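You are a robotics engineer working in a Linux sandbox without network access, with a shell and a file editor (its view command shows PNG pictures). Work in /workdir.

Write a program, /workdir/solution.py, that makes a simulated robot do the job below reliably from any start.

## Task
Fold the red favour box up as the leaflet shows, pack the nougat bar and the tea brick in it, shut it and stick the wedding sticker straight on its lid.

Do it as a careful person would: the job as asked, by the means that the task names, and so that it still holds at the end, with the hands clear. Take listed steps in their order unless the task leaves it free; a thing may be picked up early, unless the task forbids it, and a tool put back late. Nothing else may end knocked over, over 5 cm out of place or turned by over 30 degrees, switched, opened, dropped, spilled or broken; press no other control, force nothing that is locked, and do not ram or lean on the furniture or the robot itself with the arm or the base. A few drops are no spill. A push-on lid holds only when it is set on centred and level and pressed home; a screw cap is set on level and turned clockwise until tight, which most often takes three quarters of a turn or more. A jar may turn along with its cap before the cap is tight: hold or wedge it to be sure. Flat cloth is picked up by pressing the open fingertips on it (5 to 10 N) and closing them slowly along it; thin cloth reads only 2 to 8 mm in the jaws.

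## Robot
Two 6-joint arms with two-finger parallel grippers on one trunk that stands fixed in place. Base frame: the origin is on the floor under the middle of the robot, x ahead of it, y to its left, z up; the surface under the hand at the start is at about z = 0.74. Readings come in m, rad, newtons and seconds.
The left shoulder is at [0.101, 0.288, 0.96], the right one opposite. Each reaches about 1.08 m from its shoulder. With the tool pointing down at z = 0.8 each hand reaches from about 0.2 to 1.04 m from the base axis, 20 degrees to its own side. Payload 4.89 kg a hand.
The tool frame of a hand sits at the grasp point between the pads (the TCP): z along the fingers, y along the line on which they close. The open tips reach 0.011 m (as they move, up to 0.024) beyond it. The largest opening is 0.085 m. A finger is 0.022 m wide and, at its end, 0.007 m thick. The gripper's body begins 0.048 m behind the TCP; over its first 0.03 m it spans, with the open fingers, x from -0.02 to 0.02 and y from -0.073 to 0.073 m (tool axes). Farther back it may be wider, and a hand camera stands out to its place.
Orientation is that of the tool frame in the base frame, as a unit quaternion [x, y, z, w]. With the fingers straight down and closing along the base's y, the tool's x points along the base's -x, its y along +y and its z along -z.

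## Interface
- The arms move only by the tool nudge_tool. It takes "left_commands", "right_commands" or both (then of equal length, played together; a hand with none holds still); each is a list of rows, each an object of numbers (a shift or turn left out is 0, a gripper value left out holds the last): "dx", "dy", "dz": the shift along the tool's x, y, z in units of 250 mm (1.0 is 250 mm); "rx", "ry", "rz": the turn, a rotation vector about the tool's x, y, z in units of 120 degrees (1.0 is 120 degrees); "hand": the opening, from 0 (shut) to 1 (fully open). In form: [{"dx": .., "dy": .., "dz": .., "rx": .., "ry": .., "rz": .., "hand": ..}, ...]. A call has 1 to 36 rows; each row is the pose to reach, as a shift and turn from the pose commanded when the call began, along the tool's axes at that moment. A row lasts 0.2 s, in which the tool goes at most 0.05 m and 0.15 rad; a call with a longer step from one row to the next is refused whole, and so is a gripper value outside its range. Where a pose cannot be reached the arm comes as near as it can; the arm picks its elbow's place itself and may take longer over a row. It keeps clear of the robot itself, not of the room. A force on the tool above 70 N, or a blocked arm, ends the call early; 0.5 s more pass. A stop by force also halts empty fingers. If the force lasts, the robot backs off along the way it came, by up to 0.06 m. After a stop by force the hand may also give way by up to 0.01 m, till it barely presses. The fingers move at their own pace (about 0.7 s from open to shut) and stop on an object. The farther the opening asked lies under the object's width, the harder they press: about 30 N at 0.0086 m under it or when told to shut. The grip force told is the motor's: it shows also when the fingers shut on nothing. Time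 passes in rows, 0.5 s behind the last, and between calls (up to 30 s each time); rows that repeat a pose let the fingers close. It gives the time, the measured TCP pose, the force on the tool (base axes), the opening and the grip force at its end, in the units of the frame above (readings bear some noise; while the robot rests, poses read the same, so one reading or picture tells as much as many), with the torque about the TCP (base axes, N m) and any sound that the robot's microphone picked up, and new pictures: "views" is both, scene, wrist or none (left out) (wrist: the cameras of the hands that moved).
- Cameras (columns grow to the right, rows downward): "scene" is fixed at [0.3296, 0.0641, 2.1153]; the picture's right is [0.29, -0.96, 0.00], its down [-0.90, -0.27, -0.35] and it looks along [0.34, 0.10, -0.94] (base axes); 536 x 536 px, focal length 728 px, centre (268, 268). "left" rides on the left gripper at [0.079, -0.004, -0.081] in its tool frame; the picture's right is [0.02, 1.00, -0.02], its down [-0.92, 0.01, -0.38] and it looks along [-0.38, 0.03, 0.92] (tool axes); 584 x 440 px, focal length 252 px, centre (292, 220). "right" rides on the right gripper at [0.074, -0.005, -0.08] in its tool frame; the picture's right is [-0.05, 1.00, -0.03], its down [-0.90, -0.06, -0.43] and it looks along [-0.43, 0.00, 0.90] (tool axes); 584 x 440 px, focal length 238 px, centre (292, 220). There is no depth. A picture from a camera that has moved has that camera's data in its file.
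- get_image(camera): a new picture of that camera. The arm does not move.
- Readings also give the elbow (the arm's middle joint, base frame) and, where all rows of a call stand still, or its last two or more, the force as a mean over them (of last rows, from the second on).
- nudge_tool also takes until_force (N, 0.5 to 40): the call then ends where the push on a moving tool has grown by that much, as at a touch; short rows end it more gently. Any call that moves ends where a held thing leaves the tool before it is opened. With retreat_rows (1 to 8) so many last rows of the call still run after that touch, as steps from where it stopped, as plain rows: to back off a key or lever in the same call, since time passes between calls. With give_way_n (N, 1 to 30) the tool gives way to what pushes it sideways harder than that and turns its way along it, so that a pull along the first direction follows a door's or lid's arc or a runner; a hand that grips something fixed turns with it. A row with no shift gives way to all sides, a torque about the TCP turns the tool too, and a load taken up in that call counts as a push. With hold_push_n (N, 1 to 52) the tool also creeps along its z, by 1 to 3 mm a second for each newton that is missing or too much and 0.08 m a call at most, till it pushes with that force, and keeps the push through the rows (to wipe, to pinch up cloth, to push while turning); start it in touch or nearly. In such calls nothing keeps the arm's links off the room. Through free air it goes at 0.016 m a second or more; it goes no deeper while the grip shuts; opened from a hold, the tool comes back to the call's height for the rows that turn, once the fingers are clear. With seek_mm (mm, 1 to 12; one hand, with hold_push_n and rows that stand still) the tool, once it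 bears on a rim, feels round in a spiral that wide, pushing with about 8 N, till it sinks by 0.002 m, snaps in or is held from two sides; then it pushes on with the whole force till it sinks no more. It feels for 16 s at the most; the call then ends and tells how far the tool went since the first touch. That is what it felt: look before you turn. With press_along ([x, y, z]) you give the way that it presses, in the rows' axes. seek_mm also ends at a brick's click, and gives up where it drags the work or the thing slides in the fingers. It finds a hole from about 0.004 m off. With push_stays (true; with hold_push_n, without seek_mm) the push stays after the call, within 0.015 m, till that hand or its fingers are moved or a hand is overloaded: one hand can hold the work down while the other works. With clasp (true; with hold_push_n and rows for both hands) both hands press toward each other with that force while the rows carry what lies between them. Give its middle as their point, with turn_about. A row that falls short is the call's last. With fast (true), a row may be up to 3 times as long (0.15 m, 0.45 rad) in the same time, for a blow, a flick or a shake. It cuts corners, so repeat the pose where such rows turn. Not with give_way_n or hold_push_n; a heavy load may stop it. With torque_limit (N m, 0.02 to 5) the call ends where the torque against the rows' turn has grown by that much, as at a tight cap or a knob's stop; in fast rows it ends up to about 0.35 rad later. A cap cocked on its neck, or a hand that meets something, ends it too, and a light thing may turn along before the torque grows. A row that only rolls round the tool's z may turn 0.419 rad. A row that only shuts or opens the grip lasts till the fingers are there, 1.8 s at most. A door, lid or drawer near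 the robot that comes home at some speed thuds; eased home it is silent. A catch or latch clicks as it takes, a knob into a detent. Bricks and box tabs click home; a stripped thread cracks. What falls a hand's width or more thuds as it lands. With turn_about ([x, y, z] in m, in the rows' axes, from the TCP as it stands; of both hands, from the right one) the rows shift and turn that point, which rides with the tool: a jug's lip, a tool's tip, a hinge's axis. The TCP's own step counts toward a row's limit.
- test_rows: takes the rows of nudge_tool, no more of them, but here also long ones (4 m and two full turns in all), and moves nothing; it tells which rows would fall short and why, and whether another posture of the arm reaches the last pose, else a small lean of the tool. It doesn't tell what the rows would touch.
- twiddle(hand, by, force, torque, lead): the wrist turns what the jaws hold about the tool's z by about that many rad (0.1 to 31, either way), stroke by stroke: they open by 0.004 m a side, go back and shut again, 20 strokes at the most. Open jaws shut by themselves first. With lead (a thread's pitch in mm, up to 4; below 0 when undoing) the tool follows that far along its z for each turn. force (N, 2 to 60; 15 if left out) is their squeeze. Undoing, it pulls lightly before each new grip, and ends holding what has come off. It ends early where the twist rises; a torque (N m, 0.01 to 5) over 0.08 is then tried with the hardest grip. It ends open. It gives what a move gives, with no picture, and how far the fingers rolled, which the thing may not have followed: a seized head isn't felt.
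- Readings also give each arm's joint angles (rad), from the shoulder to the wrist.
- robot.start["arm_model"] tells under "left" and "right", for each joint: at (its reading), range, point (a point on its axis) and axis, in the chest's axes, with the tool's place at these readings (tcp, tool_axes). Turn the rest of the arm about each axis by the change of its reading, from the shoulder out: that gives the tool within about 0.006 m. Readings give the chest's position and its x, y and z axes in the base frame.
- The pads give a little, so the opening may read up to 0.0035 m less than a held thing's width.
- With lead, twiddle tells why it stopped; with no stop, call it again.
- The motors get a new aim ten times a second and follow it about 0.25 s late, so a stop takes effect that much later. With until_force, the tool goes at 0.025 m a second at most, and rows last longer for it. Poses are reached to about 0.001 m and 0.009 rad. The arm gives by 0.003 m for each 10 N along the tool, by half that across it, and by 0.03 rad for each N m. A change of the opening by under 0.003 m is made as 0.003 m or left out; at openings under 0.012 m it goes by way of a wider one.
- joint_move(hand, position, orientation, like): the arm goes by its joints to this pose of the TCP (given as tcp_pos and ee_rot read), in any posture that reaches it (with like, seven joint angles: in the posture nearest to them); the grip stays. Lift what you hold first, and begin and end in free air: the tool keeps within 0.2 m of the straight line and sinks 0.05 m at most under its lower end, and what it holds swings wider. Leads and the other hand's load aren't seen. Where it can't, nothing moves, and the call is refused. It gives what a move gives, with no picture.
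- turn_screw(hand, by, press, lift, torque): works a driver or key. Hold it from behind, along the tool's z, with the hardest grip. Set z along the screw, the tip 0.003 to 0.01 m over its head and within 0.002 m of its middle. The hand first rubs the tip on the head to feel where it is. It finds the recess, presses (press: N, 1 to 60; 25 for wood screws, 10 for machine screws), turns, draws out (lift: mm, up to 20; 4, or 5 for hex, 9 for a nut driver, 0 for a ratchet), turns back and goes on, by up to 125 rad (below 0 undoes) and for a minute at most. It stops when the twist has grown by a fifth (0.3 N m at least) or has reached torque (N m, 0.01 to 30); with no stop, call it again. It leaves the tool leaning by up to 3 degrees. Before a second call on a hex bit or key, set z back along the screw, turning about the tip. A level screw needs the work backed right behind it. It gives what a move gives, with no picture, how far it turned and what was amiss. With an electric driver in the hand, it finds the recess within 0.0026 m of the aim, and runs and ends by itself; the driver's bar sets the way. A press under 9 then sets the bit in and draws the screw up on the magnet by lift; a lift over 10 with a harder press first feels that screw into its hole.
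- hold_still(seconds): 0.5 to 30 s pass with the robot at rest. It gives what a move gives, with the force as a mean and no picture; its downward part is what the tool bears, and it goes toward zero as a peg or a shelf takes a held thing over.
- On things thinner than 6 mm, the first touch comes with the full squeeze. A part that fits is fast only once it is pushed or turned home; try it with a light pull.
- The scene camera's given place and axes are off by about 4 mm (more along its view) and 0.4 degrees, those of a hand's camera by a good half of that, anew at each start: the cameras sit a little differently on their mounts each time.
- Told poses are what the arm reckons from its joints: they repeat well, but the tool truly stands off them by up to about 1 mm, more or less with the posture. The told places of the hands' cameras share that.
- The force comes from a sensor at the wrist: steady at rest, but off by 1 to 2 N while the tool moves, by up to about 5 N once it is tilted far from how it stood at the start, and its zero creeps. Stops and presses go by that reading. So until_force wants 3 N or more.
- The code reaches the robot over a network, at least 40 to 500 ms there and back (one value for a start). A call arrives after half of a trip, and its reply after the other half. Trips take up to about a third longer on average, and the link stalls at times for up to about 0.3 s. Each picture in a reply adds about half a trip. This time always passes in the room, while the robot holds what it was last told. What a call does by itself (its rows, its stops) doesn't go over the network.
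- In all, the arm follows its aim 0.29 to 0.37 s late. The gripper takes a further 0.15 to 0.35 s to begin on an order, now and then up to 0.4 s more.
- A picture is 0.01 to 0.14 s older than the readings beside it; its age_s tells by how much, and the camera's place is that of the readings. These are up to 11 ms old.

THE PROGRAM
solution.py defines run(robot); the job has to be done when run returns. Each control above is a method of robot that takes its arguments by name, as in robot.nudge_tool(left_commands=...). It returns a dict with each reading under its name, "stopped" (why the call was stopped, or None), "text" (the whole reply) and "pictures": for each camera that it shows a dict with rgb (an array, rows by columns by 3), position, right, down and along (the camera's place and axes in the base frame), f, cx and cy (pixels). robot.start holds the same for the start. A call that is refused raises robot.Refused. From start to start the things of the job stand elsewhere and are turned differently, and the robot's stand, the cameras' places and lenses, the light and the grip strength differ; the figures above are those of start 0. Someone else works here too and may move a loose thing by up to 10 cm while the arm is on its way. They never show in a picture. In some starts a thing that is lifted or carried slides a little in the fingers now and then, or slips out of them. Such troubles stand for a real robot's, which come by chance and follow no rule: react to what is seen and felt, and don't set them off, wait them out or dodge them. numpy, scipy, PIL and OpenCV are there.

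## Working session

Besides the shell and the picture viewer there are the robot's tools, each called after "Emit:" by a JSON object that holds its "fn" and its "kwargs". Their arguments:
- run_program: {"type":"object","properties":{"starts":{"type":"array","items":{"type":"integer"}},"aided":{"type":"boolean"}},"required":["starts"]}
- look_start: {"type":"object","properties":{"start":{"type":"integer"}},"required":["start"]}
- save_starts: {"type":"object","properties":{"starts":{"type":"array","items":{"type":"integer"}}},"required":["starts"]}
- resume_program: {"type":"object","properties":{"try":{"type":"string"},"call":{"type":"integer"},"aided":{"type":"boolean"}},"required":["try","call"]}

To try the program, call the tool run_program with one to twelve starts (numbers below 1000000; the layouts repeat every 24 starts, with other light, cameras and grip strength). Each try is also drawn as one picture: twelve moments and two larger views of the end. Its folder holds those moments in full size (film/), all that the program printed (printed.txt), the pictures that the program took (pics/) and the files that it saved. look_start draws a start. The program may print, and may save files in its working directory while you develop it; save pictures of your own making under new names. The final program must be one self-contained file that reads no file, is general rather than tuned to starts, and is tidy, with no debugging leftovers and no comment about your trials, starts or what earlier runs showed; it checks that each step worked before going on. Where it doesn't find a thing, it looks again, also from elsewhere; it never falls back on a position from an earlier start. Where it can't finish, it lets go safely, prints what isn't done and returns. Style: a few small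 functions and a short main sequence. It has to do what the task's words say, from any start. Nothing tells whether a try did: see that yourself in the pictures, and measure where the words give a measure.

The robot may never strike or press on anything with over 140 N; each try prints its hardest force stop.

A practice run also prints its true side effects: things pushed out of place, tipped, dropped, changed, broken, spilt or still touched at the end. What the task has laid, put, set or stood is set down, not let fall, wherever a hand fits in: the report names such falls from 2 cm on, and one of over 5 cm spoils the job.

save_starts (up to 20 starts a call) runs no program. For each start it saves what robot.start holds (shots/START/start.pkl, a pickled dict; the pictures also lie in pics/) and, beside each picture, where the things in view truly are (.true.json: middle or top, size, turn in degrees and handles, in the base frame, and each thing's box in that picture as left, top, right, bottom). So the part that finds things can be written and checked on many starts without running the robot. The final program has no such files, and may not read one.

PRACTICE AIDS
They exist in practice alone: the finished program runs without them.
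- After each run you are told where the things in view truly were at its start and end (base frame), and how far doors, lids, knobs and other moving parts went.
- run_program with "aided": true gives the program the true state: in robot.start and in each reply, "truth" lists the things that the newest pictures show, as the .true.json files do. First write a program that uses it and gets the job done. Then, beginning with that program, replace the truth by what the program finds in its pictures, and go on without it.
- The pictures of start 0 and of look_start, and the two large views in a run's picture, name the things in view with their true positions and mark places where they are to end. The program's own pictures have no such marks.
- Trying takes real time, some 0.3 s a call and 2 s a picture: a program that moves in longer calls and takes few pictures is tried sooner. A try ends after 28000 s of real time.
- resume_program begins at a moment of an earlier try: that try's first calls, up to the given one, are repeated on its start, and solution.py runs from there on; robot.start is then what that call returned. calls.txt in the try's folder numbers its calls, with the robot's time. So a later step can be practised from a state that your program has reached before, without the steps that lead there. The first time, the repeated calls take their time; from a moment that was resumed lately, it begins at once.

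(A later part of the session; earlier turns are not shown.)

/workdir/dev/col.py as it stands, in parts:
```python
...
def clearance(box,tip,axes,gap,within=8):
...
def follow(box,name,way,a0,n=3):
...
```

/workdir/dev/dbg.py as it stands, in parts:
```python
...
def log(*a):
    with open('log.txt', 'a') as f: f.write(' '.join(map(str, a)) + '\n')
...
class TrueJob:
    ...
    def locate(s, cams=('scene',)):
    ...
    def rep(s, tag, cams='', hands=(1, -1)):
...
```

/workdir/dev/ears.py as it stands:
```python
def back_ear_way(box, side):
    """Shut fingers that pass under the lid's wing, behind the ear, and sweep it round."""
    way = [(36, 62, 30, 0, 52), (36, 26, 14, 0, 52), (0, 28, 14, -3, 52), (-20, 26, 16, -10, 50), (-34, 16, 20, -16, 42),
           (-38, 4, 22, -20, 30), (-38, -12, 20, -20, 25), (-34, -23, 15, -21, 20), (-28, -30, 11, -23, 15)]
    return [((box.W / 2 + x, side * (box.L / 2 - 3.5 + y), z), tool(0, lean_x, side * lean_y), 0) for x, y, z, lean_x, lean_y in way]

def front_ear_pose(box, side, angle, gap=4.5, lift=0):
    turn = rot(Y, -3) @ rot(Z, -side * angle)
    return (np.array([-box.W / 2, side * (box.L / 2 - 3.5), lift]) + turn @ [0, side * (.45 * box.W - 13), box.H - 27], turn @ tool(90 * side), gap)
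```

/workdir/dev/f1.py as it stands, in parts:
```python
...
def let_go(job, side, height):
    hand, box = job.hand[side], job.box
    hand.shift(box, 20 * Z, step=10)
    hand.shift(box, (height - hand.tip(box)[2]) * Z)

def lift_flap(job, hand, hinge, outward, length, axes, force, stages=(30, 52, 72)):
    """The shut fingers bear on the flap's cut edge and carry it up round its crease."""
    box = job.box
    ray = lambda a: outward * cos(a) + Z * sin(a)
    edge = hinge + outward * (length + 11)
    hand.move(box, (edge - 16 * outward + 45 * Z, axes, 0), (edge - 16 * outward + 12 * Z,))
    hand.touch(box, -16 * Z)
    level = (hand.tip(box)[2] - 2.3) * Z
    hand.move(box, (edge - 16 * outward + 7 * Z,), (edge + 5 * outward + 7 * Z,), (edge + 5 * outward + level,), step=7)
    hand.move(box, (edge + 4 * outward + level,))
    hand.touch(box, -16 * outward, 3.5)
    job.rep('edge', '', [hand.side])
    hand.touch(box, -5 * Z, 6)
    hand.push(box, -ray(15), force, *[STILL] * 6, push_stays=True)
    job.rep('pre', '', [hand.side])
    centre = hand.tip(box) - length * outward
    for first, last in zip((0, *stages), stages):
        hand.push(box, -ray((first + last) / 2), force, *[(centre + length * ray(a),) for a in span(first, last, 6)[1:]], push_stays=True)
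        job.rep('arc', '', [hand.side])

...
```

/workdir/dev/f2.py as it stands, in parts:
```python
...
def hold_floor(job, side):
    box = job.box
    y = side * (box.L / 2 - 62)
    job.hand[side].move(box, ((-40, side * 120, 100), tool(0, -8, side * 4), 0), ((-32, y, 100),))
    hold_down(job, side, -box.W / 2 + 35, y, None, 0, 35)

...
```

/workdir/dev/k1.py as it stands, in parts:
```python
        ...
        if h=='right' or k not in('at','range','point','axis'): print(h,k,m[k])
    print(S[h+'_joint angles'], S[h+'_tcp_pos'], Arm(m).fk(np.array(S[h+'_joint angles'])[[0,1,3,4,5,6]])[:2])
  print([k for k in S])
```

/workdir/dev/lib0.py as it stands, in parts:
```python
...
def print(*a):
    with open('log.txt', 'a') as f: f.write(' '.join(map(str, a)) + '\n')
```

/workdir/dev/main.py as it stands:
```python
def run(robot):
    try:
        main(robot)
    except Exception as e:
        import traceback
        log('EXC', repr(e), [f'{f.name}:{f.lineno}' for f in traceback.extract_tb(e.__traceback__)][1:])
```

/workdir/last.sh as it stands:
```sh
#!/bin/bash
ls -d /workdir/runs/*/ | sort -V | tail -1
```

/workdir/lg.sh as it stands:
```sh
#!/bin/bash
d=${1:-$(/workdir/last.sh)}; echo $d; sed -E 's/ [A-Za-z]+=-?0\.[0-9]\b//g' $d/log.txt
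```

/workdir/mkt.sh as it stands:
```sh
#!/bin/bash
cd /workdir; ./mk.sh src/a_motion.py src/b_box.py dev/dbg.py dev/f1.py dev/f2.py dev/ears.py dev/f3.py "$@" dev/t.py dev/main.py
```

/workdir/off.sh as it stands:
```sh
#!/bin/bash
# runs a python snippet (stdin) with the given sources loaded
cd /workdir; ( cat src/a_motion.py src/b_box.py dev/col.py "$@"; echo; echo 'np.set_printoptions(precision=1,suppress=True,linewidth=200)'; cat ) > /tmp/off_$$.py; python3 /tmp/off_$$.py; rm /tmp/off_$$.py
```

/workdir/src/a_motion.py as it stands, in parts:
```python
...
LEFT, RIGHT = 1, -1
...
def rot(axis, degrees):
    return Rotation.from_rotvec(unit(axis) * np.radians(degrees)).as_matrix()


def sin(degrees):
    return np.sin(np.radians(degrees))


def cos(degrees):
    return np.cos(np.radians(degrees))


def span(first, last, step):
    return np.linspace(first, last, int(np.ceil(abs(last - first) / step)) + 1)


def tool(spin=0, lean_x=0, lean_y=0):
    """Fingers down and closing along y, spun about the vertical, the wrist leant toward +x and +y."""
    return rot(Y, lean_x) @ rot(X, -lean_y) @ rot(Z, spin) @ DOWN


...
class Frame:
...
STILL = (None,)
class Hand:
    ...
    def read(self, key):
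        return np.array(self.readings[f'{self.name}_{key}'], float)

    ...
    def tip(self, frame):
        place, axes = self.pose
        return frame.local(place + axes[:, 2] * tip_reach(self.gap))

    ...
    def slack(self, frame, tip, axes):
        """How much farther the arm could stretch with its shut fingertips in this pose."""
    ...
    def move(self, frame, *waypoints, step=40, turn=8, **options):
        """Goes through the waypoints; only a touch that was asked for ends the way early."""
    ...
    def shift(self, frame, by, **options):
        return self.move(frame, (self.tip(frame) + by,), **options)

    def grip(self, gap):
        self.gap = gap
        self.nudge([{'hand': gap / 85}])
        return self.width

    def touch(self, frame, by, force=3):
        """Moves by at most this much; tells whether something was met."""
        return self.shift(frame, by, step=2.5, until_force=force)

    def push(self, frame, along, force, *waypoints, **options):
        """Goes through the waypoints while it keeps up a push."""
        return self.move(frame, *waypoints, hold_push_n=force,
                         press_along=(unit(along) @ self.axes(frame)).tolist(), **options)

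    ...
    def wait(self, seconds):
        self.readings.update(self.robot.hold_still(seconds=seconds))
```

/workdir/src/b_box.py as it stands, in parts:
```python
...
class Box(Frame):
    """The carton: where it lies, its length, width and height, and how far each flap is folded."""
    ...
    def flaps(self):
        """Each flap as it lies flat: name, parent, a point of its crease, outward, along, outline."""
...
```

Emit:
{"fn": "resume_program", "kwargs": {"try": "036_start7", "call": 221, "aided": true}}

```text
start 7: the program ran to its end; ended at 384 s after 30 calls; force stops 0; side effects: fav box is still touched; picture: runs/037_start7/film.png
truly, at the start (base frame, m): red favour box middle [0.735, -0.068, 0.747], turned -97.0 degrees; nougat bar middle [0.741, 0.25, 0.756], turned -3.0 degrees; red favour box inside top [0.739, -0.068, 0.749], turned -97.0 degrees; tea brick middle [0.901, 0.233, 0.756], turned 99.0 degrees; wedding sticker middle [0.998, -0.313, 0.82], turned -71.0 degrees; red favour box left inner wall middle [0.76, 0.134, 0.747], turned to 0.0 degrees (shut 90.0, open 0.0); red favour box right inner wall middle [0.709, -0.269, 0.747], turned to 0.0 degrees (shut 90.0, open 0.0); red favour box left front ear middle [0.659, 0.062, 0.747], turned to -0.0 degrees (shut 90.0, open 0.0); red favour box left wall top middle [0.755, 0.098, 0.747], turned to 0.0 degrees (shut 90.0, open 0.0); red favour box right wall top middle [0.714, -0.233, 0.747], turned to 0.0 degrees (shut 90.0, open 0.0); red favour box right front ear middle [0.629, -0.174, 0.747], turned to -0.0 degrees (shut 90.0, open 0.0); red favour box left outer wall middle [0.751, 0.061, 0.747], turned to -0.0 degrees (shut 90.0, open 0.0); red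 favour box right outer wall middle [0.718, -0.196, 0.747], turned to -0.0 degrees (shut 90.0, open 0.0); red favour box right back ear middle [0.81, -0.197, 0.747], turned to 0.0 degrees (shut 90.0, open 0.0); red favour box left back ear middle [0.84, 0.039, 0.747], turned to 0.0 degrees (shut 90.0, open 0.0); red favour box front wall middle [0.643, -0.056, 0.747], turned to 0.0 degrees (shut 90.0, open 0.0)
truly, at the end (base frame, m): red favour box middle [0.743, -0.068, 0.747], turned -97.0 degrees; nougat bar middle [0.741, 0.25, 0.756], turned -3.0 degrees; red favour box inside top [0.748, -0.069, 0.749], turned -97.0 degrees; tea brick middle [0.901, 0.233, 0.756], turned 99.0 degrees; wedding sticker middle [0.998, -0.313, 0.82], turned -71.0 degrees; red favour box front wall middle [0.685, -0.061, 0.78], turned to 90.6 degrees (shut 90.0, open 0.0); red favour box left front ear middle [0.721, 0.031, 0.779], turned to 82.3 degrees (shut 90.0, open 0.0); red favour box left back ear middle [0.788, 0.02, 0.78], turned to 89.1 degrees (shut 90.0, open 0.0); red favour box back wall middle [0.803, -0.075, 0.781], turned to 88.0 degrees (shut 90.0, open 0.0); red favour box right wall top middle [0.733, -0.16, 0.814], turned to 92.8 degrees (shut 90.0, open 0.0); red favour box left outer wall middle [0.758, 0.061, 0.747], turned to 0.1 degrees (shut 90.0, open 0.0); red favour box right outer wall middle [0.732, -0.164, 0.781], turned to 89.6 degrees (shut 90.0, open 0.0); red favour box right inner wall middle [0.733, -0.156, 0.781], turned to 86.6 degrees (shut 90.0, open 0.0); red favour box left wall top middle [0.762, 0.097, 0.747], turned to -0.3 degrees (shut 90.0, open 0.0); red favour box lid middle [0.806, -0.075, 0.872], turned to 0.4 degrees (shut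 90.0, open 0.0); red favour box left lid wing middle [0.818, 0.034, 0.872], turned to 0.4 degrees (shut 90.0, open 0.0)
truly, parts that move: red favour box left inner wall turns from 90 (shut) to 0 (open) degrees: 0 at the start, 0 to 0 on the way, 0 at the end; red favour box right inner wall turns from 90 (shut) to 0 (open) degrees: 0 at the start, 0 to 109.8 on the way, 86.6 at the end; red favour box left front ear turns from 90 (shut) to 0 (open) degrees: -0 at the start, -0 to 82.4 on the way, 82.3 at the end; red favour box left wall top turns from 90 (shut) to 0 (open) degrees: 0 at the start, -0.3 to 0 on the way, -0.3 at the end; red favour box right wall top turns from 90 (shut) to 0 (open) degrees: 0 at the start, 0 to 94 on the way, 92.8 at the end; red favour box right front ear turns from 90 (shut) to 0 (open) degrees: -0 at the start, -0 to 90.8 on the way, 89.8 at the end; red favour box left outer wall turns from 90 (shut) to 0 (open) degrees: -0 at the start, -0 to 0.1 on the way, 0.1 at the end; red favour box right outer wall turns from 90 (shut) to 0 (open) degrees: -0 at the start, -0 to 90.4 on the way, 89.6 at the end
```

```bash
cd /workdir && ./lg.sh
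```

```text
/workdir/runs/037_start7/
['stopped', 'text', 'time_s', 'chest position', 'chest axes', 'taken', 'truth', 'pictures', 'arm_model']
['time_s: 356.9']
#7 shut r:2,-93,25.6 f-3,-2,0 g10 B=82 F=84 Lbe=89 Lfe=82 Rfe=90 Ri=110 Ro=90 Rt=70 box=0,0,0/0/0
  #12 heard: click, click
#14 press 15 r:-6,-92,70.2 f-2,-0,15 g0 B=88 F=88 Ri=99 Rt=80
#17 press 30 r:-6,-92,69.1 f-5,-1,31 g0 Ri=90 Rt=91
#20 press 50 r:-6,-92,68.8 f-10,-3,50 g0 Ri=86 Rt=94
#23 off r:-6,-93,72.8 f-0,-1,0 g0 
#27 front r:-71,-86,55.6 f-3,-2,4 g0 F=91
#30 front off r:-99,-86,55.4 f0,-2,2 g0 
```

```bash
cd /workdir && cat > dev/f4.py <<'E'
def lift_flap(job, hand, hinge, outward, length, axes, force):
    """The shut fingers bear on the flap's cut edge and carry it up round its crease."""
    box = job.box
    ray = lambda a: outward * cos(a) + Z * sin(a)
    edge = hinge + outward * (length + 11)
    hand.move(box, (edge - 16 * outward + 45 * Z, axes, 0), (edge - 16 * outward + 12 * Z,))
    hand.touch(box, -16 * Z)
    level = (hand.tip(box)[2] - 2.3) * Z
    hand.move(box, (edge - 16 * outward + 7 * Z,), (edge + 5 * outward + 7 * Z,), (edge + 5 * outward + level,), step=7)
    hand.move(box, (edge + 4 * outward + level,))
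    hand.touch(box, -16 * outward, 3.5)
    hand.touch(box, -5 * Z, 6)
    hand.push(box, -ray(10), force, *[STILL] * 8, push_stays=True)
    job.rep('pre', '', [hand.side])
    centre = hand.tip(box) - length * outward
    for first, last, step in ((0, 12, 1.5), (12, 32, 3), (32, 54, 4), (54, 74, 4)):
        hand.push(box, -ray((first + last) / 2), force, *[(centre + length * ray(a),) for a in span(first, last, step)[1:]], push_stays=True)
    job.rep('arc', hand.name[0], [hand.side])

def outer_up(job, side):
    box, hand = job.box, job.hand[side]
    out = side * Y
    crease = out * (box.L / 2 + box.H + 3.4)
    hand.move(box, ((0, side * 200, 110), tool(-90 * side), 0))
    lift_flap(job, hand, crease, out, box.H + 1, tool(-90 * side), 13)
    hand.wait(2)
    hand.move(box, (hand.tip(box) + 20 * Z + 3 * out,), (crease + 44 * out + (box.H + 15) * Z, tool(), 70), STILL)
    job.locate()
    hand.move(box, (crease + 44 * out + 16 * Z, tool(0, 0, side * 20)), (crease + 26 * out + 20 * Z,), (crease + 3 * out + (box.H - 20) * Z, tool(0, -6)), (None, None, 0), STILL, STILL, step=10)
    job.rep('pinched', 's', [side])
    centre = hand.tip(box) - box.H * out
    hand.move(box, *[(centre + box.H * (out * cos(a) + Z * sin(a)),) for a in span(0, 86, 5)])
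    hand.wait(3); hand.grip(50); hand.shift(box, 40 * Z + 20 * out)

def crease_rim(job, side):
    box, hand = job.box, job.hand[side]
    at = lambda out, up: np.array([-6, side * (box.L / 2 + out + 11), box.H + up])
    hand.move(box, (at(95, 70), tool(-90 * side, -12), 0), (at(95, 10),))
    hand.move(box, (at(50, 0),), (at(20, 16),), (at(-4, 22),), (at(-14, 14),), step=10)
    hand.push(box, -Z, 35, *[STILL] * 5, push_stays=True)
    hand.push(box, -Z, 35, (hand.tip(box) - side * 7 * Y,), *[STILL] * 20, step=1.5, push_stays=True)
    job.rep('pressed', 's' + hand.name[0], [side])
    hand.move(box, (at(-15, 10),), (at(0, 20),), (at(60, 20),), step=10)

def roll_over(job, side):
    box, hand = job.box, job.hand[side]
    def at(angle, radius, lean, gap, back=0):
        axes = tool(0, -7, side * lean)
        return (np.array([3, side * (box.L / 2 + radius * cos(angle) + 2), 1.5 + radius * sin(angle)]) - side * axes[:, 1] * max(gap, 11) / 2 - back * axes[:, 2], axes, gap)
    r = box.H - 14
    hand.move(box, at(42, r, 45, 55, 50), STILL)
    hand.move(box, *[at(*way) for way in ((45, r, 45, 55), (60, r, 45, 55), (75, r, 38, 54), (89, r, 25, 52), (90, r - 3, 0, 52), (90, box.H - 30, 0, 48), (90, 22, 0, 36))], STILL, STILL, step=5, turn=4)
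    hand.move(box, at(90, 23, 0, 20), STILL, STILL, at(90, 24, 0, 9), STILL, STILL, STILL, step=3)
    job.rep('shut', 's' + hand.name[0], [side])
    hand.grip(24); hand.shift(box, 65 * Z)
    hand.move(box, ((-6, side * (box.L / 2 - 3), box.H + 15), tool(-90 * side, -12), 0))
    hand.touch(box, -20 * Z)
    hand.push(box, -Z, 32, *[STILL] * 12)
    hand.shift(box, 30 * Z)
    job.rep('done', 'slr')

def side_wall(job, side):
    outer_up(job, side); crease_rim(job, side); roll_over(job, side)
E
cat > dev/t.py <<'E'
def main(robot):
    job = TrueJob(robot, 66.5); box = job.box
    job.hand[RIGHT].shift(box, 50 * Z)
    let_go(job, LEFT, 100); job.hand[LEFT].move(box, ((-20, 170, 110),))
    job.locate(); hold_floor(job, RIGHT); job.locate()
    side_wall(job, LEFT)
    job.hand[LEFT].move(box, ((-30, 200, 120),))
    let_go(job, RIGHT, 100); job.hand[RIGHT].move(box, ((-30, -200, 120),))
    job.rep('end', 'slr')
E
./mkt.sh dev/f4.py
```

```text
(no output)
```

Emit:
{"fn": "resume_program", "kwargs": {"try": "037_start7", "call": 251, "aided": true}}

```text
start 7: the program ran to its end; ended at 498 s after 67 calls; force stops 0; side effects: none; picture: runs/038_start7/film.png
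truly, at the start (base frame, m): red favour box middle [0.735, -0.068, 0.747], turned -97.0 degrees; nougat bar middle [0.741, 0.25, 0.756], turned -3.0 degrees; red favour box inside top [0.739, -0.068, 0.749], turned -97.0 degrees; tea brick middle [0.901, 0.233, 0.756], turned 99.0 degrees; wedding sticker middle [0.998, -0.313, 0.82], turned -71.0 degrees; red favour box left inner wall middle [0.76, 0.134, 0.747], turned to 0.0 degrees (shut 90.0, open 0.0); red favour box right inner wall middle [0.709, -0.269, 0.747], turned to 0.0 degrees (shut 90.0, open 0.0); red favour box left front ear middle [0.659, 0.062, 0.747], turned to -0.0 degrees (shut 90.0, open 0.0); red favour box left wall top middle [0.755, 0.098, 0.747], turned to 0.0 degrees (shut 90.0, open 0.0); red favour box right wall top middle [0.714, -0.233, 0.747], turned to 0.0 degrees (shut 90.0, open 0.0); red favour box right front ear middle [0.629, -0.174, 0.747], turned to -0.0 degrees (shut 90.0, open 0.0); red favour box left outer wall middle [0.751, 0.061, 0.747], turned to -0.0 degrees (shut 90.0, open 0.0); red favour box right outer wall middle [0.718, -0.196, 0.747], turned to -0.0 degrees (shut 90.0, open 0.0); red favour box right back ear middle [0.81, -0.197, 0.747], turned to 0.0 degrees (shut 90.0, open 0.0); red favour box left back ear middle [0.84, 0.039, 0.747], turned to 0.0 degrees (shut 90.0, open 0.0); red favour box front wall middle [0.643, -0.056, 0.747], turned to 0.0 degrees (shut 90.0, open 0.0)
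truly, at the end (base frame, m): red favour box middle [0.741, -0.067, 0.747], turned -97.0 degrees; nougat bar middle [0.741, 0.25, 0.756], turned -3.0 degrees; red favour box inside top [0.745, -0.068, 0.749], turned -97.0 degrees; tea brick middle [0.901, 0.233, 0.756], turned 99.0 degrees; wedding sticker middle [0.998, -0.313, 0.82], turned -71.0 degrees; red favour box right lid wing middle [0.787, -0.183, 0.872], turned to 1.3 degrees (shut 90.0, open 0.0); red favour box left lid wing middle [0.813, 0.035, 0.872], turned to 0.4 degrees (shut 90.0, open 0.0); red favour box left wall top middle [0.751, 0.025, 0.815], turned to 70.1 degrees (shut 90.0, open 0.0); red favour box right wall top middle [0.73, -0.16, 0.814], turned to 92.8 degrees (shut 90.0, open 0.0); red favour box left outer wall middle [0.752, 0.028, 0.781], turned to 89.6 degrees (shut 90.0, open 0.0); red favour box right outer wall middle [0.73, -0.163, 0.781], turned to 89.6 degrees (shut 90.0, open 0.0); red favour box left inner wall middle [0.751, 0.019, 0.784], turned to 105.4 degrees (shut 90.0, open 0.0); red favour box right inner wall middle [0.73, -0.156, 0.781], turned to 86.6 degrees (shut 90.0, open 0.0); red favour box lid middle [0.8, -0.074, 0.872], turned to 0.4 degrees (shut 90.0, open 0.0); red favour box front wall middle [0.681, -0.06, 0.78], turned to 89.4 degrees (shut 90.0, open 0.0); red favour box tuck flap middle [0.801, -0.074, 0.959], turned to 0.0 degrees (shut 90.0, open 0.0)
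truly, parts that move: red favour box left inner wall turns from 90 (shut) to 0 (open) degrees: 0 at the start, 0 to 105.6 on the way, 105.4 at the end; red favour box right inner wall turns from 90 (shut) to 0 (open) degrees: 0 at the start, 0 to 109.8 on the way, 86.6 at the end; red favour box left front ear turns from 90 (shut) to 0 (open) degrees: -0 at the start, -0 to 90.2 on the way, 89.5 at the end; red favour box left wall top turns from 90 (shut) to 0 (open) degrees: 0 at the start, -3.4 to 93.3 on the way, 70.1 at the end; red favour box right wall top turns from 90 (shut) to 0 (open) degrees: 0 at the start, 0 to 94 on the way, 92.8 at the end; red favour box right front ear turns from 90 (shut) to 0 (open) degrees: -0 at the start, -0 to 90 on the way, 89.5 at the end; red favour box left outer wall turns from 90 (shut) to 0 (open) degrees: -0 at the start, -0 to 90.4 on the way, 89.6 at the end; red favour box right outer wall turns from 90 (shut) to 0 (open) degrees: -0 at the start, -0 to 90.4 on the way, 89.6 at the end
```

```bash
cd /workdir && ./lg.sh
```

```text
/workdir/runs/038_start7/
#24 pre l:0,245,-0.0 f-1,13,4 g0 
#29 arc l:0,195,65.0 f-2,3,9 g0 B=88 F=90 Lbe=89 Lfe=82 Li=74 Lt=4 Ri=87 Ro=90 Rt=93 box=0,0,0/-1/0
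#34 pinched l:-0,170,47.3 f0,2,1 g3 Li=78 Lt=10 box=0,0,0/0/0
#44 pressed l:-5,86,69.4 f-6,5,34 g0 Lbe=103 Lfe=90 Li=20 Lo=90 Lt=93
#51 shut l:2,91,25.1 f-0,-4,2 g13 Li=105 Lt=70
#60 done l:-5,93,84.4 f-0,1,0 g0 r:-23,-34,3.3 f-2,-2,36 g0 
#67 end l:-29,200,119.6 f1,-0,-0 g0 r:-31,-200,120.8 f-1,0,0 g0 box=-1,0,0/0/0
```

```bash
cd /workdir && cat > dev/t.py <<'E'
def main(robot):
    job = TrueJob(robot, 66.5); box = job.box; side = LEFT; hand = job.hand[side]
    at = lambda z, gap: ((3, side * (box.L / 2 + 2 - max(gap, 11) / 2), z), None, gap)
    job.rep('start', 'l', [side])
    hand.move(box, at(16, 30), STILL, STILL, STILL); job.rep('30', 'l', [side])
    hand.move(box, at(17, 14), at(18, 2), at(24, 2), step=.5); job.rep('shut', 'l', [side])
    for k in range(3):
        if hand.width < 10.5: break
        hand.grip(18); hand.grip(0); job.rep('again', 'l', [side])
    hand.grip(24); hand.shift(box, 65 * Z); job.rep('free', 'l', [side])
    hand.move(box, ((-6, side * (box.L / 2 - 3), box.H + 15), tool(-90 * side, -12), 0))
    hand.touch(box, -20 * Z)
    hand.push(box, -Z, 32, *[STILL] * 12)
    hand.shift(box, 40 * Z)
    job.rep('done', 'slr')
    job.hand[LEFT].move(box, ((-30, 200, 120),))
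    let_go(job, RIGHT, 100); job.hand[RIGHT].move(box, ((-30, -200, 120),))
    job.rep('end', 'slr')
E
./mkt.sh dev/f4.py
```

```text
(no output)
```

Emit:
{"fn": "resume_program", "kwargs": {"try": "038_start7", "call": 299, "aided": true}}

```text
start 7: the program ran to its end; ended at 507 s after 26 calls; force stops 0; side effects: none; picture: runs/039_start7/film.png
truly, at the start (base frame, m): red favour box middle [0.735, -0.068, 0.747], turned -97.0 degrees; nougat bar middle [0.741, 0.25, 0.756], turned -3.0 degrees; red favour box inside top [0.739, -0.068, 0.749], turned -97.0 degrees; tea brick middle [0.901, 0.233, 0.756], turned 99.0 degrees; wedding sticker middle [0.998, -0.313, 0.82], turned -71.0 degrees; red favour box left inner wall middle [0.76, 0.134, 0.747], turned to 0.0 degrees (shut 90.0, open 0.0); red favour box right inner wall middle [0.709, -0.269, 0.747], turned to 0.0 degrees (shut 90.0, open 0.0); red favour box left front ear middle [0.659, 0.062, 0.747], turned to -0.0 degrees (shut 90.0, open 0.0); red favour box left wall top middle [0.755, 0.098, 0.747], turned to 0.0 degrees (shut 90.0, open 0.0); red favour box right wall top middle [0.714, -0.233, 0.747], turned to 0.0 degrees (shut 90.0, open 0.0); red favour box right front ear middle [0.629, -0.174, 0.747], turned to -0.0 degrees (shut 90.0, open 0.0); red favour box left outer wall middle [0.751, 0.061, 0.747], turned to -0.0 degrees (shut 90.0, open 0.0); red favour box right outer wall middle [0.718, -0.196, 0.747], turned to -0.0 degrees (shut 90.0, open 0.0); red favour box right back ear middle [0.81, -0.197, 0.747], turned to 0.0 degrees (shut 90.0, open 0.0); red favour box left back ear middle [0.84, 0.039, 0.747], turned to 0.0 degrees (shut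 90.0, open 0.0); red favour box front wall middle [0.643, -0.056, 0.747], turned to 0.0 degrees (shut 90.0, open 0.0)
truly, at the end (base frame, m): red favour box middle [0.741, -0.068, 0.747], turned -97.0 degrees; nougat bar middle [0.741, 0.25, 0.756], turned -3.0 degrees; red favour box inside top [0.745, -0.068, 0.749], turned -97.0 degrees; tea brick middle [0.901, 0.233, 0.756], turned 99.0 degrees; wedding sticker middle [0.998, -0.313, 0.82], turned -71.0 degrees; red favour box right lid wing middle [0.787, -0.183, 0.872], turned to 1.3 degrees (shut 90.0, open 0.0); red favour box left lid wing middle [0.813, 0.035, 0.872], turned to 0.4 degrees (shut 90.0, open 0.0); red favour box left wall top middle [0.751, 0.025, 0.814], turned to 90.7 degrees (shut 90.0, open 0.0); red favour box right wall top middle [0.73, -0.16, 0.814], turned to 92.8 degrees (shut 90.0, open 0.0); red favour box left outer wall middle [0.751, 0.028, 0.781], turned to 89.6 degrees (shut 90.0, open 0.0); red favour box right outer wall middle [0.73, -0.163, 0.781], turned to 89.6 degrees (shut 90.0, open 0.0); red favour box left inner wall middle [0.751, 0.021, 0.781], turned to 88.7 degrees (shut 90.0, open 0.0); red favour box right inner wall middle [0.731, -0.156, 0.781], turned to 86.6 degrees (shut 90.0, open 0.0); red favour box left back ear middle [0.784, 0.021, 0.779], turned to 89.5 degrees (shut 90.0, open 0.0); red favour box lid middle [0.8, -0.074, 0.872], turned to 0.4 degrees (shut 90.0, open 0.0); red favour box front wall middle [0.681, -0.061, 0.78], turned to 89.5 degrees (shut 90.0, open 0.0)
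truly, parts that move: red favour box left inner wall turns from 90 (shut) to 0 (open) degrees: 0 at the start, 0 to 109.6 on the way, 88.7 at the end; red favour box right inner wall turns from 90 (shut) to 0 (open) degrees: 0 at the start, 0 to 86.6 on the way, 86.6 at the end; red favour box left front ear turns from 90 (shut) to 0 (open) degrees: -0 at the start, -0 to 90.2 on the way, 89.5 at the end; red favour box left wall top turns from 90 (shut) to 0 (open) degrees: 0 at the start, -3.4 to 93.3 on the way, 90.7 at the end; red favour box right wall top turns from 90 (shut) to 0 (open) degrees: 0 at the start, 0 to 92.8 on the way, 92.8 at the end; red favour box right front ear turns from 90 (shut) to 0 (open) degrees: -0 at the start, -0 to -0 on the way, -0 at the end; red favour box left outer wall turns from 90 (shut) to 0 (open) degrees: -0 at the start, -0 to 90.4 on the way, 89.6 at the end; red favour box right outer wall turns from 90 (shut) to 0 (open) degrees: -0 at the start, -0 to 89.6 on the way, 89.6 at the end
```

```bash
cd /workdir && ./lg.sh
```

```text
/workdir/runs/039_start7/
#5 start l:3,79,24.0 f-1,1,2 g36 B=89 F=89 Lfe=90 Li=61 Lo=89 Lt=89 Ri=87 Ro=90 Rt=93 box=0,0,0/0/0
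#7 30 l:3,83,15.4 f-0,-0,1 g31 Li=66 Lt=93
#9 shut l:3,93,18.7 f-0,-2,-12 g9 Li=110 Lt=70 Rbe=90 box=0,0,1/0/1
#12 free l:3,93,88.6 f-0,0,-1 g24 Li=104 Lt=75 box=0,0,0/0/0
  #15 heard: click, click
#19 done l:-5,94,91.7 f-0,-0,-0 g0 r:-23,-34,3.3 f-2,0,35 g0 Li=89 Lt=91
#26 end l:-29,200,120.0 f0,0,-1 g0 r:-30,-200,119.7 f-0,-0,0 g0 Lbe=90 box=-1,-1,0/0/0
```

```bash
cd /workdir && cat > dev/f5.py <<'E'
def wing_way(box, side, depth=0):
    """Shut fingers that come behind the wing and sweep it round till it nearly lies on the lid."""
    way = [(30, 80, 50, 0, 50), (30, 32, 32, 0, 50), (0, 32, 32, -3, 50), (-24, 28, 32, -10, 48), (-38, 14, 34, -16, 44),
           (-40, 0, 36, -20, 40), (-38, -14, 36, -24, 35), (-30, -28, 36, -28, 25), (depth - 19, -36, 36, -30, 15)]
    return [((box.W / 2 + x, side * (box.L / 2 - 10.4 + y), box.H + 2.5 + z), tool(0, lean_x, side * lean_y), 0) for x, y, z, lean_x, lean_y in way]

def hold_rim(job, side):
    box, hand = job.box, job.hand[side]
    place = np.array([-14, side * (box.L / 2 + 7), box.H])
    hand.move(box, (place + [0, side * 30, 60], tool(-90 * side, -4, side * 25), 0), (place + 12 * Z,))
    hand.touch(box, -20 * Z)
    hand.push(box, [0, -side * .15, -1], 35, *[STILL] * 8, push_stays=True)

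def fold_wing(job, side):
    box, hand = job.box, job.hand[side]
    way = wing_way(box, side)
    hand.move(box, ((0, side * (box.L / 2 + 75), box.H + 55), way[0][1], 0), *way[:2])
    for k in (3, 5, 7):
        hand.move(box, *way[k - 1:k + 1], step=6); job.rep(f'wing {k}', 's' + job.hand[-side].name[0] + hand.name[0], [side])
    hand.move(box, way[-1], *[STILL] * 20, step=6)
    job.rep('held', 'slr', [side])
    hand.move(box, *way[-2:3:-1], ((0, side * (box.L / 2 + 40), box.H + 50),), step=15)
    job.rep('rest', 's' + hand.name[0], [side])

def lid_point(box, lid, tuck, radius, off=0):
    way = lambda a: np.array([-sin(a), 0, cos(a)])
    return np.array([box.W / 2, 0, box.H + 2.5]) + (box.W - 3) * way(lid) + radius * way(lid + tuck) + off * way(lid + tuck - 90)

def tuck_pose(box, side, lid, tuck, gap=0, back=0):
    return (lid_point(box, lid, tuck, box.H - 32 + back) + side * 20 * Y, tool(-90 * side, -lid - tuck, side * 20), gap)

def fold_tuck(job, side):
    box, hand = job.box, job.hand[side]
    at = lambda *a: tuck_pose(box, side, *a)
    hand.move(box, ((-20, side * 120, 280), tool(-90 * side, 0, side * 20), 70), at(0, 0, 70, 45), at(0, 0, 70), at(0, 0, 0), STILL, STILL)
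    job.rep('pinched', 's', [side])
    for a, b in ((0, .5), (.5, 1)):
        hand.move(box, *[at(-55 * t, 112 * t) for t in span(a, b, .05)])
        job.rep(f'tuck {b}', 's' + hand.name[0], [side])
    hand.wait(3)
    hand.move(box, *[at(-55 * t, 112 * t) for t in span(1, .58, .07)], at(-32, 65, 30), STILL, STILL, at(-32, 65, 30, 50))
    job.rep('rest', 's' + hand.name[0], [side])

def ridge_pose(box, side, lid, tuck, radius, lean, gap=None):
    front, across = lid_point(box, lid, tuck, radius, 1.5), np.array([cos(lean), 0, sin(lean)])
    normal = np.array([cos(lid), 0, sin(lid)])
    gap = gap or ((lid_point(box, lid, 0, 0, 1.5) - front) @ normal) / (across @ normal)
    return (front + across * gap / 2 + side * 25 * Y, tool(-90 * side, -lean, side * 10), gap)

CLOSE = [(-32, 45, 42, 0, 36), (-20, 75, 40, 0, 36), (0, 88, 36, 0, 38), (20, 100, 34, 0), (40, 108, 34, 8), (55, 114, 34, 15), (64, 112, 32, 15), (72, 104, 24, 12)]

def close_lid(job, side):
    box, hand = job.box, job.hand[side]
    way = [ridge_pose(box, side, *w) for w in CLOSE]
    hand.move(box, (way[0][0] + [-40, 0, 50], *way[0][1:]), (way[0][0] + 30 * Z,), way[0])
    for w, c in zip(way[1:], CLOSE[1:]):
        hand.move(box, w, step=8); job.rep(str(c), 's' + hand.name[0], [side])
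    hand.move(box, ((-box.W / 2 + 18, side * 25, box.H + 12), tool(-90 * side, 0, side * 5), 50), step=6)
    job.rep('nearly', 's' + hand.name[0], [side])
    hand.touch(box, -14 * Z, 10)
    job.rep('down', 's' + hand.name[0], [side])
    hand.wait(5)
    hand.shift(box, 60 * Z, step=10)
    job.rep('off', 's' + hand.name[0], [side])
    hand.wait(10)
    job.rep('later', 's' + hand.name[0], [side])
E
./off.sh dev/f5.py <<'E'
for size in ((180,107,58),):
  box=Box((0,0,0),0,size,{n[0]:90 for n in Box((0,0,0),0,size).flaps() if n[0][0] in('wall','ear','outer','rim','inner')})
  follow(box,('wing',1),wing_way(box,1,-6),0,1)
  box.folds.update({('wing',1):93,('wing',-1):93})
  for t in (0,.5,1):
    box.folds.update(lid=-55*t,tuck=112*t); p=tuck_pose(box,1,-55*t,112*t,4); print(t,p[0],clearance(box,*p))
  for c in CLOSE:
    box.folds.update(lid=c[0],tuck=c[1]); p=ridge_pose(box,1,*c); print(c,p[0],round(p[2]),clearance(box,*p), '|', clearance(box,(-14,-(box.L/2+7),box.H+1),tool(90,-4,-25),0), lid_point(box,c[0],c[1],box.H-7))
E
```

```text
0 [ 83.5 111.6  92.5] 
24 [ 53.5 111.6  92.5] wing+ 0 tip-
52 [ 29.5 107.6  92.5] wing+ 0 tip-
78 [15.5 93.6 94.5] wing+ 1 tip-
100 [13.5 79.6 96.5] wing+ 1 tip-
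124 [15.5 65.6 96.5] wing+ 0 tip-
150 [23.5 51.6 96.5] wing+ 1 tip-
162 [28.5 43.6 96.5] wing+ 1 tip-
0 [ 53.5  20.  190.5] tuck 0 knuckle+
0.5 [ 89.1  20.  175.6] tuck 0 pad+
1 [116.9  20.  134.3] tuck 0 pad+
(-32, 45, 42, 0, 36) [118.6  25.  190. ] 36 tuck HIT22 pad-/tip- | outer- 2 tip+; rim- 1 tip+; inner- 5 tip+ [ 97.1   0.  198.4]
(-20, 75, 40, 0, 36) [ 75.2  25.  182.4] 36 tuck HIT35 tip- | outer- 2 tip+; rim- 1 tip+; inner- 5 tip+ [ 47.3   0.  187.5]
(0, 88, 36, 0, 38) [ 36.6  25.  167.3] 38 lid 1 tip+; tuck HIT15 tip- | outer- 2 tip+; rim- 1 tip+; inner- 5 tip+ [  2.5   0.  166.3]
(20, 100, 34, 0) [  6.5  25.  142.5] 38 lid HIT3 tip+; tuck HIT6 tip- | outer- 2 tip+; rim- 1 tip+; inner- 5 tip+ [-26.2   0.  132.7]
(40, 108, 34, 8) [-12.6  25.  114.9] 40 lid HIT5 tip+; tuck HIT5 tip- | outer- 2 tip+; rim- 1 tip+; inner- 5 tip+ [-40.4   0.   96.9]
(55, 114, 34, 15) [-18.7  25.   92.7] 43 lid HIT5 tip+; tuck HIT5 tip- | outer- 2 tip+; rim- 1 tip+; inner- 5 tip+; wing- 8 tip- [-41.4   0.   70.1]
(64, 112, 32, 15) [-20.3  25.   80.5] 48 lid HIT6 tip+; tuck HIT6 tip- | outer- 2 tip+; rim- 1 tip+; inner- 5 tip+; wing- 7 tip- [-43.5   0.   55.2]
(72, 104, 24, 12) [-24.  25.  74.] 50 wall- 7 tip-; lid HIT7 tip+; tuck HIT6 tip- | outer- 2 tip+; rim- 1 tip+; inner- 5 tip+; wing- 7 tip- [-49.    0.   41.8]
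```

```bash
cd /workdir && python3 - <<'E'
s=open('dev/f5.py').read()
s=s.replace("tool(-90 * side, -lean, side * 10), gap)","tool(-90 * side, -lean), gap)").replace("lid_point(box, lid, tuck, radius, 1.5)","lid_point(box, lid, tuck, radius, 2.5)")
open('dev/f5.py','w').write(s)
E
cat > dev/t.py <<'E'
def off_rim(job, side):
    job.hand[side].shift(job.box, [0, side * 10, 20], step=10); job.hand[side].shift(job.box, [0, side * 50, 30])
def main(robot):
    job = TrueJob(robot, 66.5); box = job.box
    hold_rim(job, RIGHT); job.locate(); fold_wing(job, LEFT)
    off_rim(job, RIGHT); job.locate(); hold_rim(job, LEFT); job.rep('hold', 's'); job.locate(); fold_wing(job, RIGHT)
    fold_tuck(job, RIGHT)
    close_lid(job, RIGHT)
E
./mkt.sh dev/f4.py dev/f5.py
```

```text
(no output)
```

Emit:
{"fn": "resume_program", "kwargs": {"try": "039_start7", "call": 325, "aided": true}}

```text
start 7: the program ran to its end; ended at 624 s after 103 calls; force stops 0; side effects: fav box left side is still touched; fav box left roll is still touched; picture: runs/040_start7/film.png
truly, at the start (base frame, m): red favour box middle [0.735, -0.068, 0.747], turned -97.0 degrees; nougat bar middle [0.741, 0.25, 0.756], turned -3.0 degrees; red favour box inside top [0.739, -0.068, 0.749], turned -97.0 degrees; tea brick middle [0.901, 0.233, 0.756], turned 99.0 degrees; wedding sticker middle [0.998, -0.313, 0.82], turned -71.0 degrees; red favour box left inner wall middle [0.76, 0.134, 0.747], turned to 0.0 degrees (shut 90.0, open 0.0); red favour box right inner wall middle [0.709, -0.269, 0.747], turned to 0.0 degrees (shut 90.0, open 0.0); red favour box left front ear middle [0.659, 0.062, 0.747], turned to -0.0 degrees (shut 90.0, open 0.0); red favour box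 left wall top middle [0.755, 0.098, 0.747], turned to 0.0 degrees (shut 90.0, open 0.0); red favour box right wall top middle [0.714, -0.233, 0.747], turned to 0.0 degrees (shut 90.0, open 0.0); red favour box right front ear middle [0.629, -0.174, 0.747], turned to -0.0 degrees (shut 90.0, open 0.0); red favour box left outer wall middle [0.751, 0.061, 0.747], turned to -0.0 degrees (shut 90.0, open 0.0); red favour box right outer wall middle [0.718, -0.196, 0.747], turned to -0.0 degrees (shut 90.0, open 0.0); red favour box right back ear middle [0.81, -0.197, 0.747], turned to 0.0 degrees (shut 90.0, open 0.0); red favour box left back ear middle [0.84, 0.039, 0.747], turned to 0.0 degrees (shut 90.0, open 0.0); red favour box front wall middle [0.643, -0.056, 0.747], turned to 0.0 degrees (shut 90.0, open 0.0)
truly, at the end (base frame, m): red favour box middle [0.738, -0.07, 0.747], turned -95.0 degrees; nougat bar middle [0.741, 0.25, 0.756], turned -3.0 degrees; tea brick middle [0.901, 0.233, 0.756], turned 99.0 degrees; wedding sticker middle [0.998, -0.313, 0.82], turned -71.0 degrees; red favour box left wall top middle [0.747, 0.022, 0.814], turned to 90.7 degrees (shut 90.0, open 0.0); red favour box left outer wall middle [0.747, 0.025, 0.781], turned to 90.1 degrees (shut 90.0, open 0.0); red favour box left lid wing middle [0.747, 0.011, 0.787], turned to 98.5 degrees (shut 90.0, open 0.0); red favour box left inner wall middle [0.746, 0.018, 0.781], turned to 88.7 degrees (shut 90.0, open 0.0); red favour box lid middle [0.738, -0.07, 0.812], turned to 91.2 degrees (shut 90.0, open 0.0); red favour box right wall top middle [0.729, -0.162, 0.814], turned to 92.5 degrees (shut 90.0, open 0.0); red favour box front wall middle [0.679, -0.064, 0.78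], turned to 89.3 degrees (shut 90.0, open 0.0); red favour box tuck flap middle [0.682, -0.065, 0.78], turned to 88.4 degrees (shut 90.0, open 0.0); red favour box right lid wing middle [0.732, -0.151, 0.787], turned to 98.6 degrees (shut 90.0, open 0.0); red favour box right front ear middle [0.696, -0.159, 0.779], turned to 89.5 degrees (shut 90.0, open 0.0); red favour box right inner wall middle [0.73, -0.159, 0.781], turned to 86.9 degrees (shut 90.0, open 0.0); red favour box right outer wall middle [0.729, -0.166, 0.781], turned to 89.6 degrees (shut 90.0, open 0.0)
truly, parts that move: red favour box left inner wall turns from 90 (shut) to 0 (open) degrees: 0 at the start, 0 to 109.6 on the way, 88.7 at the end; red favour box right inner wall turns from 90 (shut) to 0 (open) degrees: 0 at the start, 0 to 86.9 on the way, 86.9 at the end; red favour box left front ear turns from 90 (shut) to 0 (open) degrees: -0 at the start, -0 to 90 on the way, 89.7 at the end; red favour box left wall top turns from 90 (shut) to 0 (open) degrees: 0 at the start, 0 to 92.6 on the way, 90.7 at the end; red favour box right wall top turns from 90 (shut) to 0 (open) degrees: 0 at the start, 0 to 92.8 on the way, 92.5 at the end; red favour box right front ear turns from 90 (shut) to 0 (open) degrees: -0 at the start, -0 to 90 on the way, 89.5 at the end; red favour box left outer wall turns from 90 (shut) to 0 (open) degrees: -0 at the start, -0 to 90.4 on the way, 90.1 at the end; red favour box right outer wall turns from 90 (shut) to 0 (open) degrees: -0 at the start, -0 to 90.4 on the way, 89.6 at the end
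```

```bash
cd /workdir && ./lg.sh
```

```text
/workdir/runs/040_start7/
#13 wing 3 l:36,114,101.1 f3,1,3 g0 F=90 Lbe=90 Lfe=90 Li=89 Lo=90 Lt=91 Lw=41 Rbe=90 Rfe=90 Ri=87 Ro=90 Rt=93 box=-4,3,1/3/0 lid=6
#17 wing 5 l:19,87,105.8 f1,4,2 g0 Lw=102 box=-4,3,3/4/1
#21 wing 7 l:28,57,103.7 f-1,1,2 g0 Lw=155 box=-4,3,0/3/0 lid=-2
#25 held l:40,49,104.8 f-1,1,1 g0 B=89 Lw=170 box=-3,3,0/3/0
#28 rest l:-0,136,117.5 f0,-1,2 g0 Lw=99
#35 hold l:-15,102,65.1 f-9,4,35 g0 r:-18,-162,99.6 f1,-1,1 g0 box=0,0,0/0/0
#41 wing 3 r:36,-114,101.4 f6,-3,2 g0 Rw=40 box=-4,-2,1/-3/0
#45 wing 5 r:19,-86,105.1 f3,-6,2 g0 Rw=106 box=-5,-2,3/-3/1 lid=5
#49 wing 7 r:28,-56,104.8 f0,-3,1 g0 Rw=156 box=-4,-3,1/-3/1 lid=-2
#53 held r:40,-50,104.8 f0,-1,1 g0 Rw=170
#56 rest r:-0,-136,116.5 f2,-2,2 g0 Rw=99 box=-4,-3,0/-3/0
#58 pinched r:60,-20,218.1 f-0,-1,1 g4 
#61 tuck 0.5 r:95,-19,204.9 f-1,1,7 g4 B=85 box=0,-4,0/-1/0 lid=-18 tuck=51
#64 tuck 1 r:125,-20,155.0 f3,1,7 g3 B=88 lid=-51 tuck=112
#68 rest r:75,-20,233.7 f2,-0,1 g30 B=91 lid=-28 tuck=64
#72 (-20, 75, 40, 0, 36) r:85,-25,202.2 f0,-1,1 g37 lid=-17 tuck=71
#75 (0, 88, 36, 0, 38) r:41,-25,188.3 f1,-0,2 g37 lid=-0 tuck=84
#78 (20, 100, 34, 0) r:7,-25,162.1 f-1,0,3 g37 lid=18 tuck=97
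#81 (40, 108, 34, 8) r:-15,-25,133.0 f-1,-0,4 g40 lid=38 tuck=105
#84 (55, 114, 34, 15) r:-23,-25,107.4 f-2,-1,3 g44 lid=53 tuck=111
#87 (64, 112, 32, 15) r:-25,-25,95.8 f-4,-1,6 g51 lid=60 tuck=108
#90 (72, 104, 24, 12) r:-29,-25,85.5 f-3,-2,4 g50 lid=71 tuck=102
#93 nearly r:-40,-26,77.5 f2,-2,3 g50 lid=84 tuck=96
#96 down r:-39,-25,66.7 f1,-1,10 g50 lid=91 tuck=88
#100 off r:-40,-26,123.1 f-1,-1,-0 g49 
#103 later r:-40,-26,123.0 f-1,-1,-0 g49 
```

View /workdir/runs/040_start7/film.png

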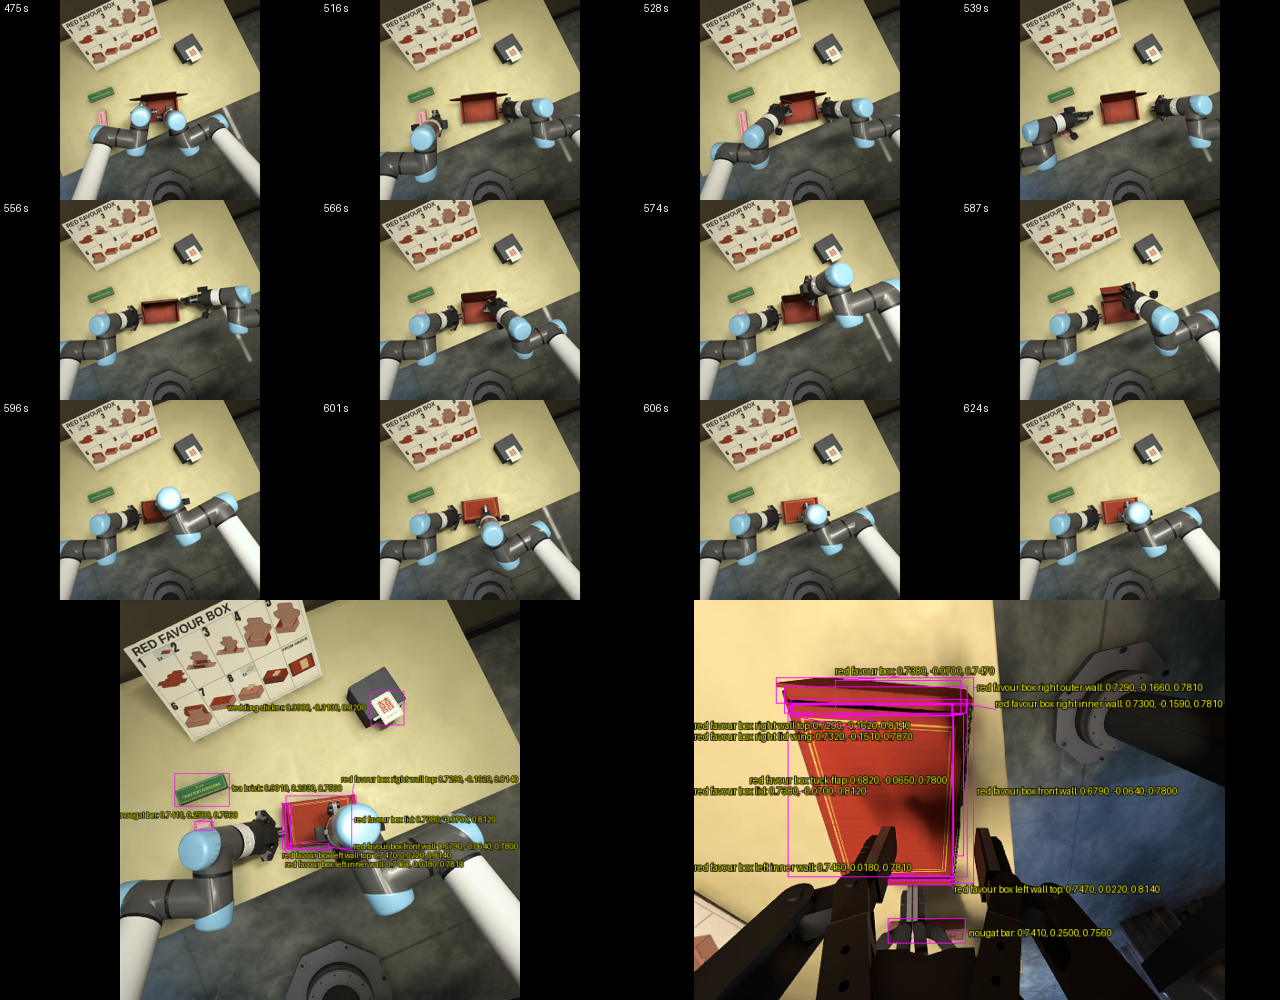

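```bash
cd /workdir && cat > dev/t.py <<'E'
def off_rim(job, side):
    job.hand[side].shift(job.box, [0, side * 10, 20], step=10); job.hand[side].shift(job.box, [0, side * 50, 30])
def main(robot):
    job = TrueJob(robot, 66.5); box = job.box; hand = job.hand[RIGHT]
    off_rim(job, LEFT); job.hand[LEFT].shift(box, [-50, 80, 80])
    hand.move(box, ((50, 0, 130), tool(0, 0), 70)); job.rep('lid', 'r', [])
    T = job.robot.T; log(T['wedding sticker'], T.get('label feeder'))
    s = T['wedding sticker']; S = Frame(np.array(s['centre']) * 1000, s['yaw'] + 90)
    for tip, ax in (((-40, 0, 70), tool(0, -25)), ((-70, 0, 30), tool(90, -50)), ((-70, 0, 5), tool(90, -80)), ((-50, -40, 5), rot(Z, 35) @ tool(90, -80))):
        hand.move(S, (tip, ax, 85)); job.rep('look', 'r', []); log(hand.slack(S, tip, ax), hand.read('joint angles'))
E
./mkt.sh dev/f4.py dev/f5.py
```

```text
(no output)
```

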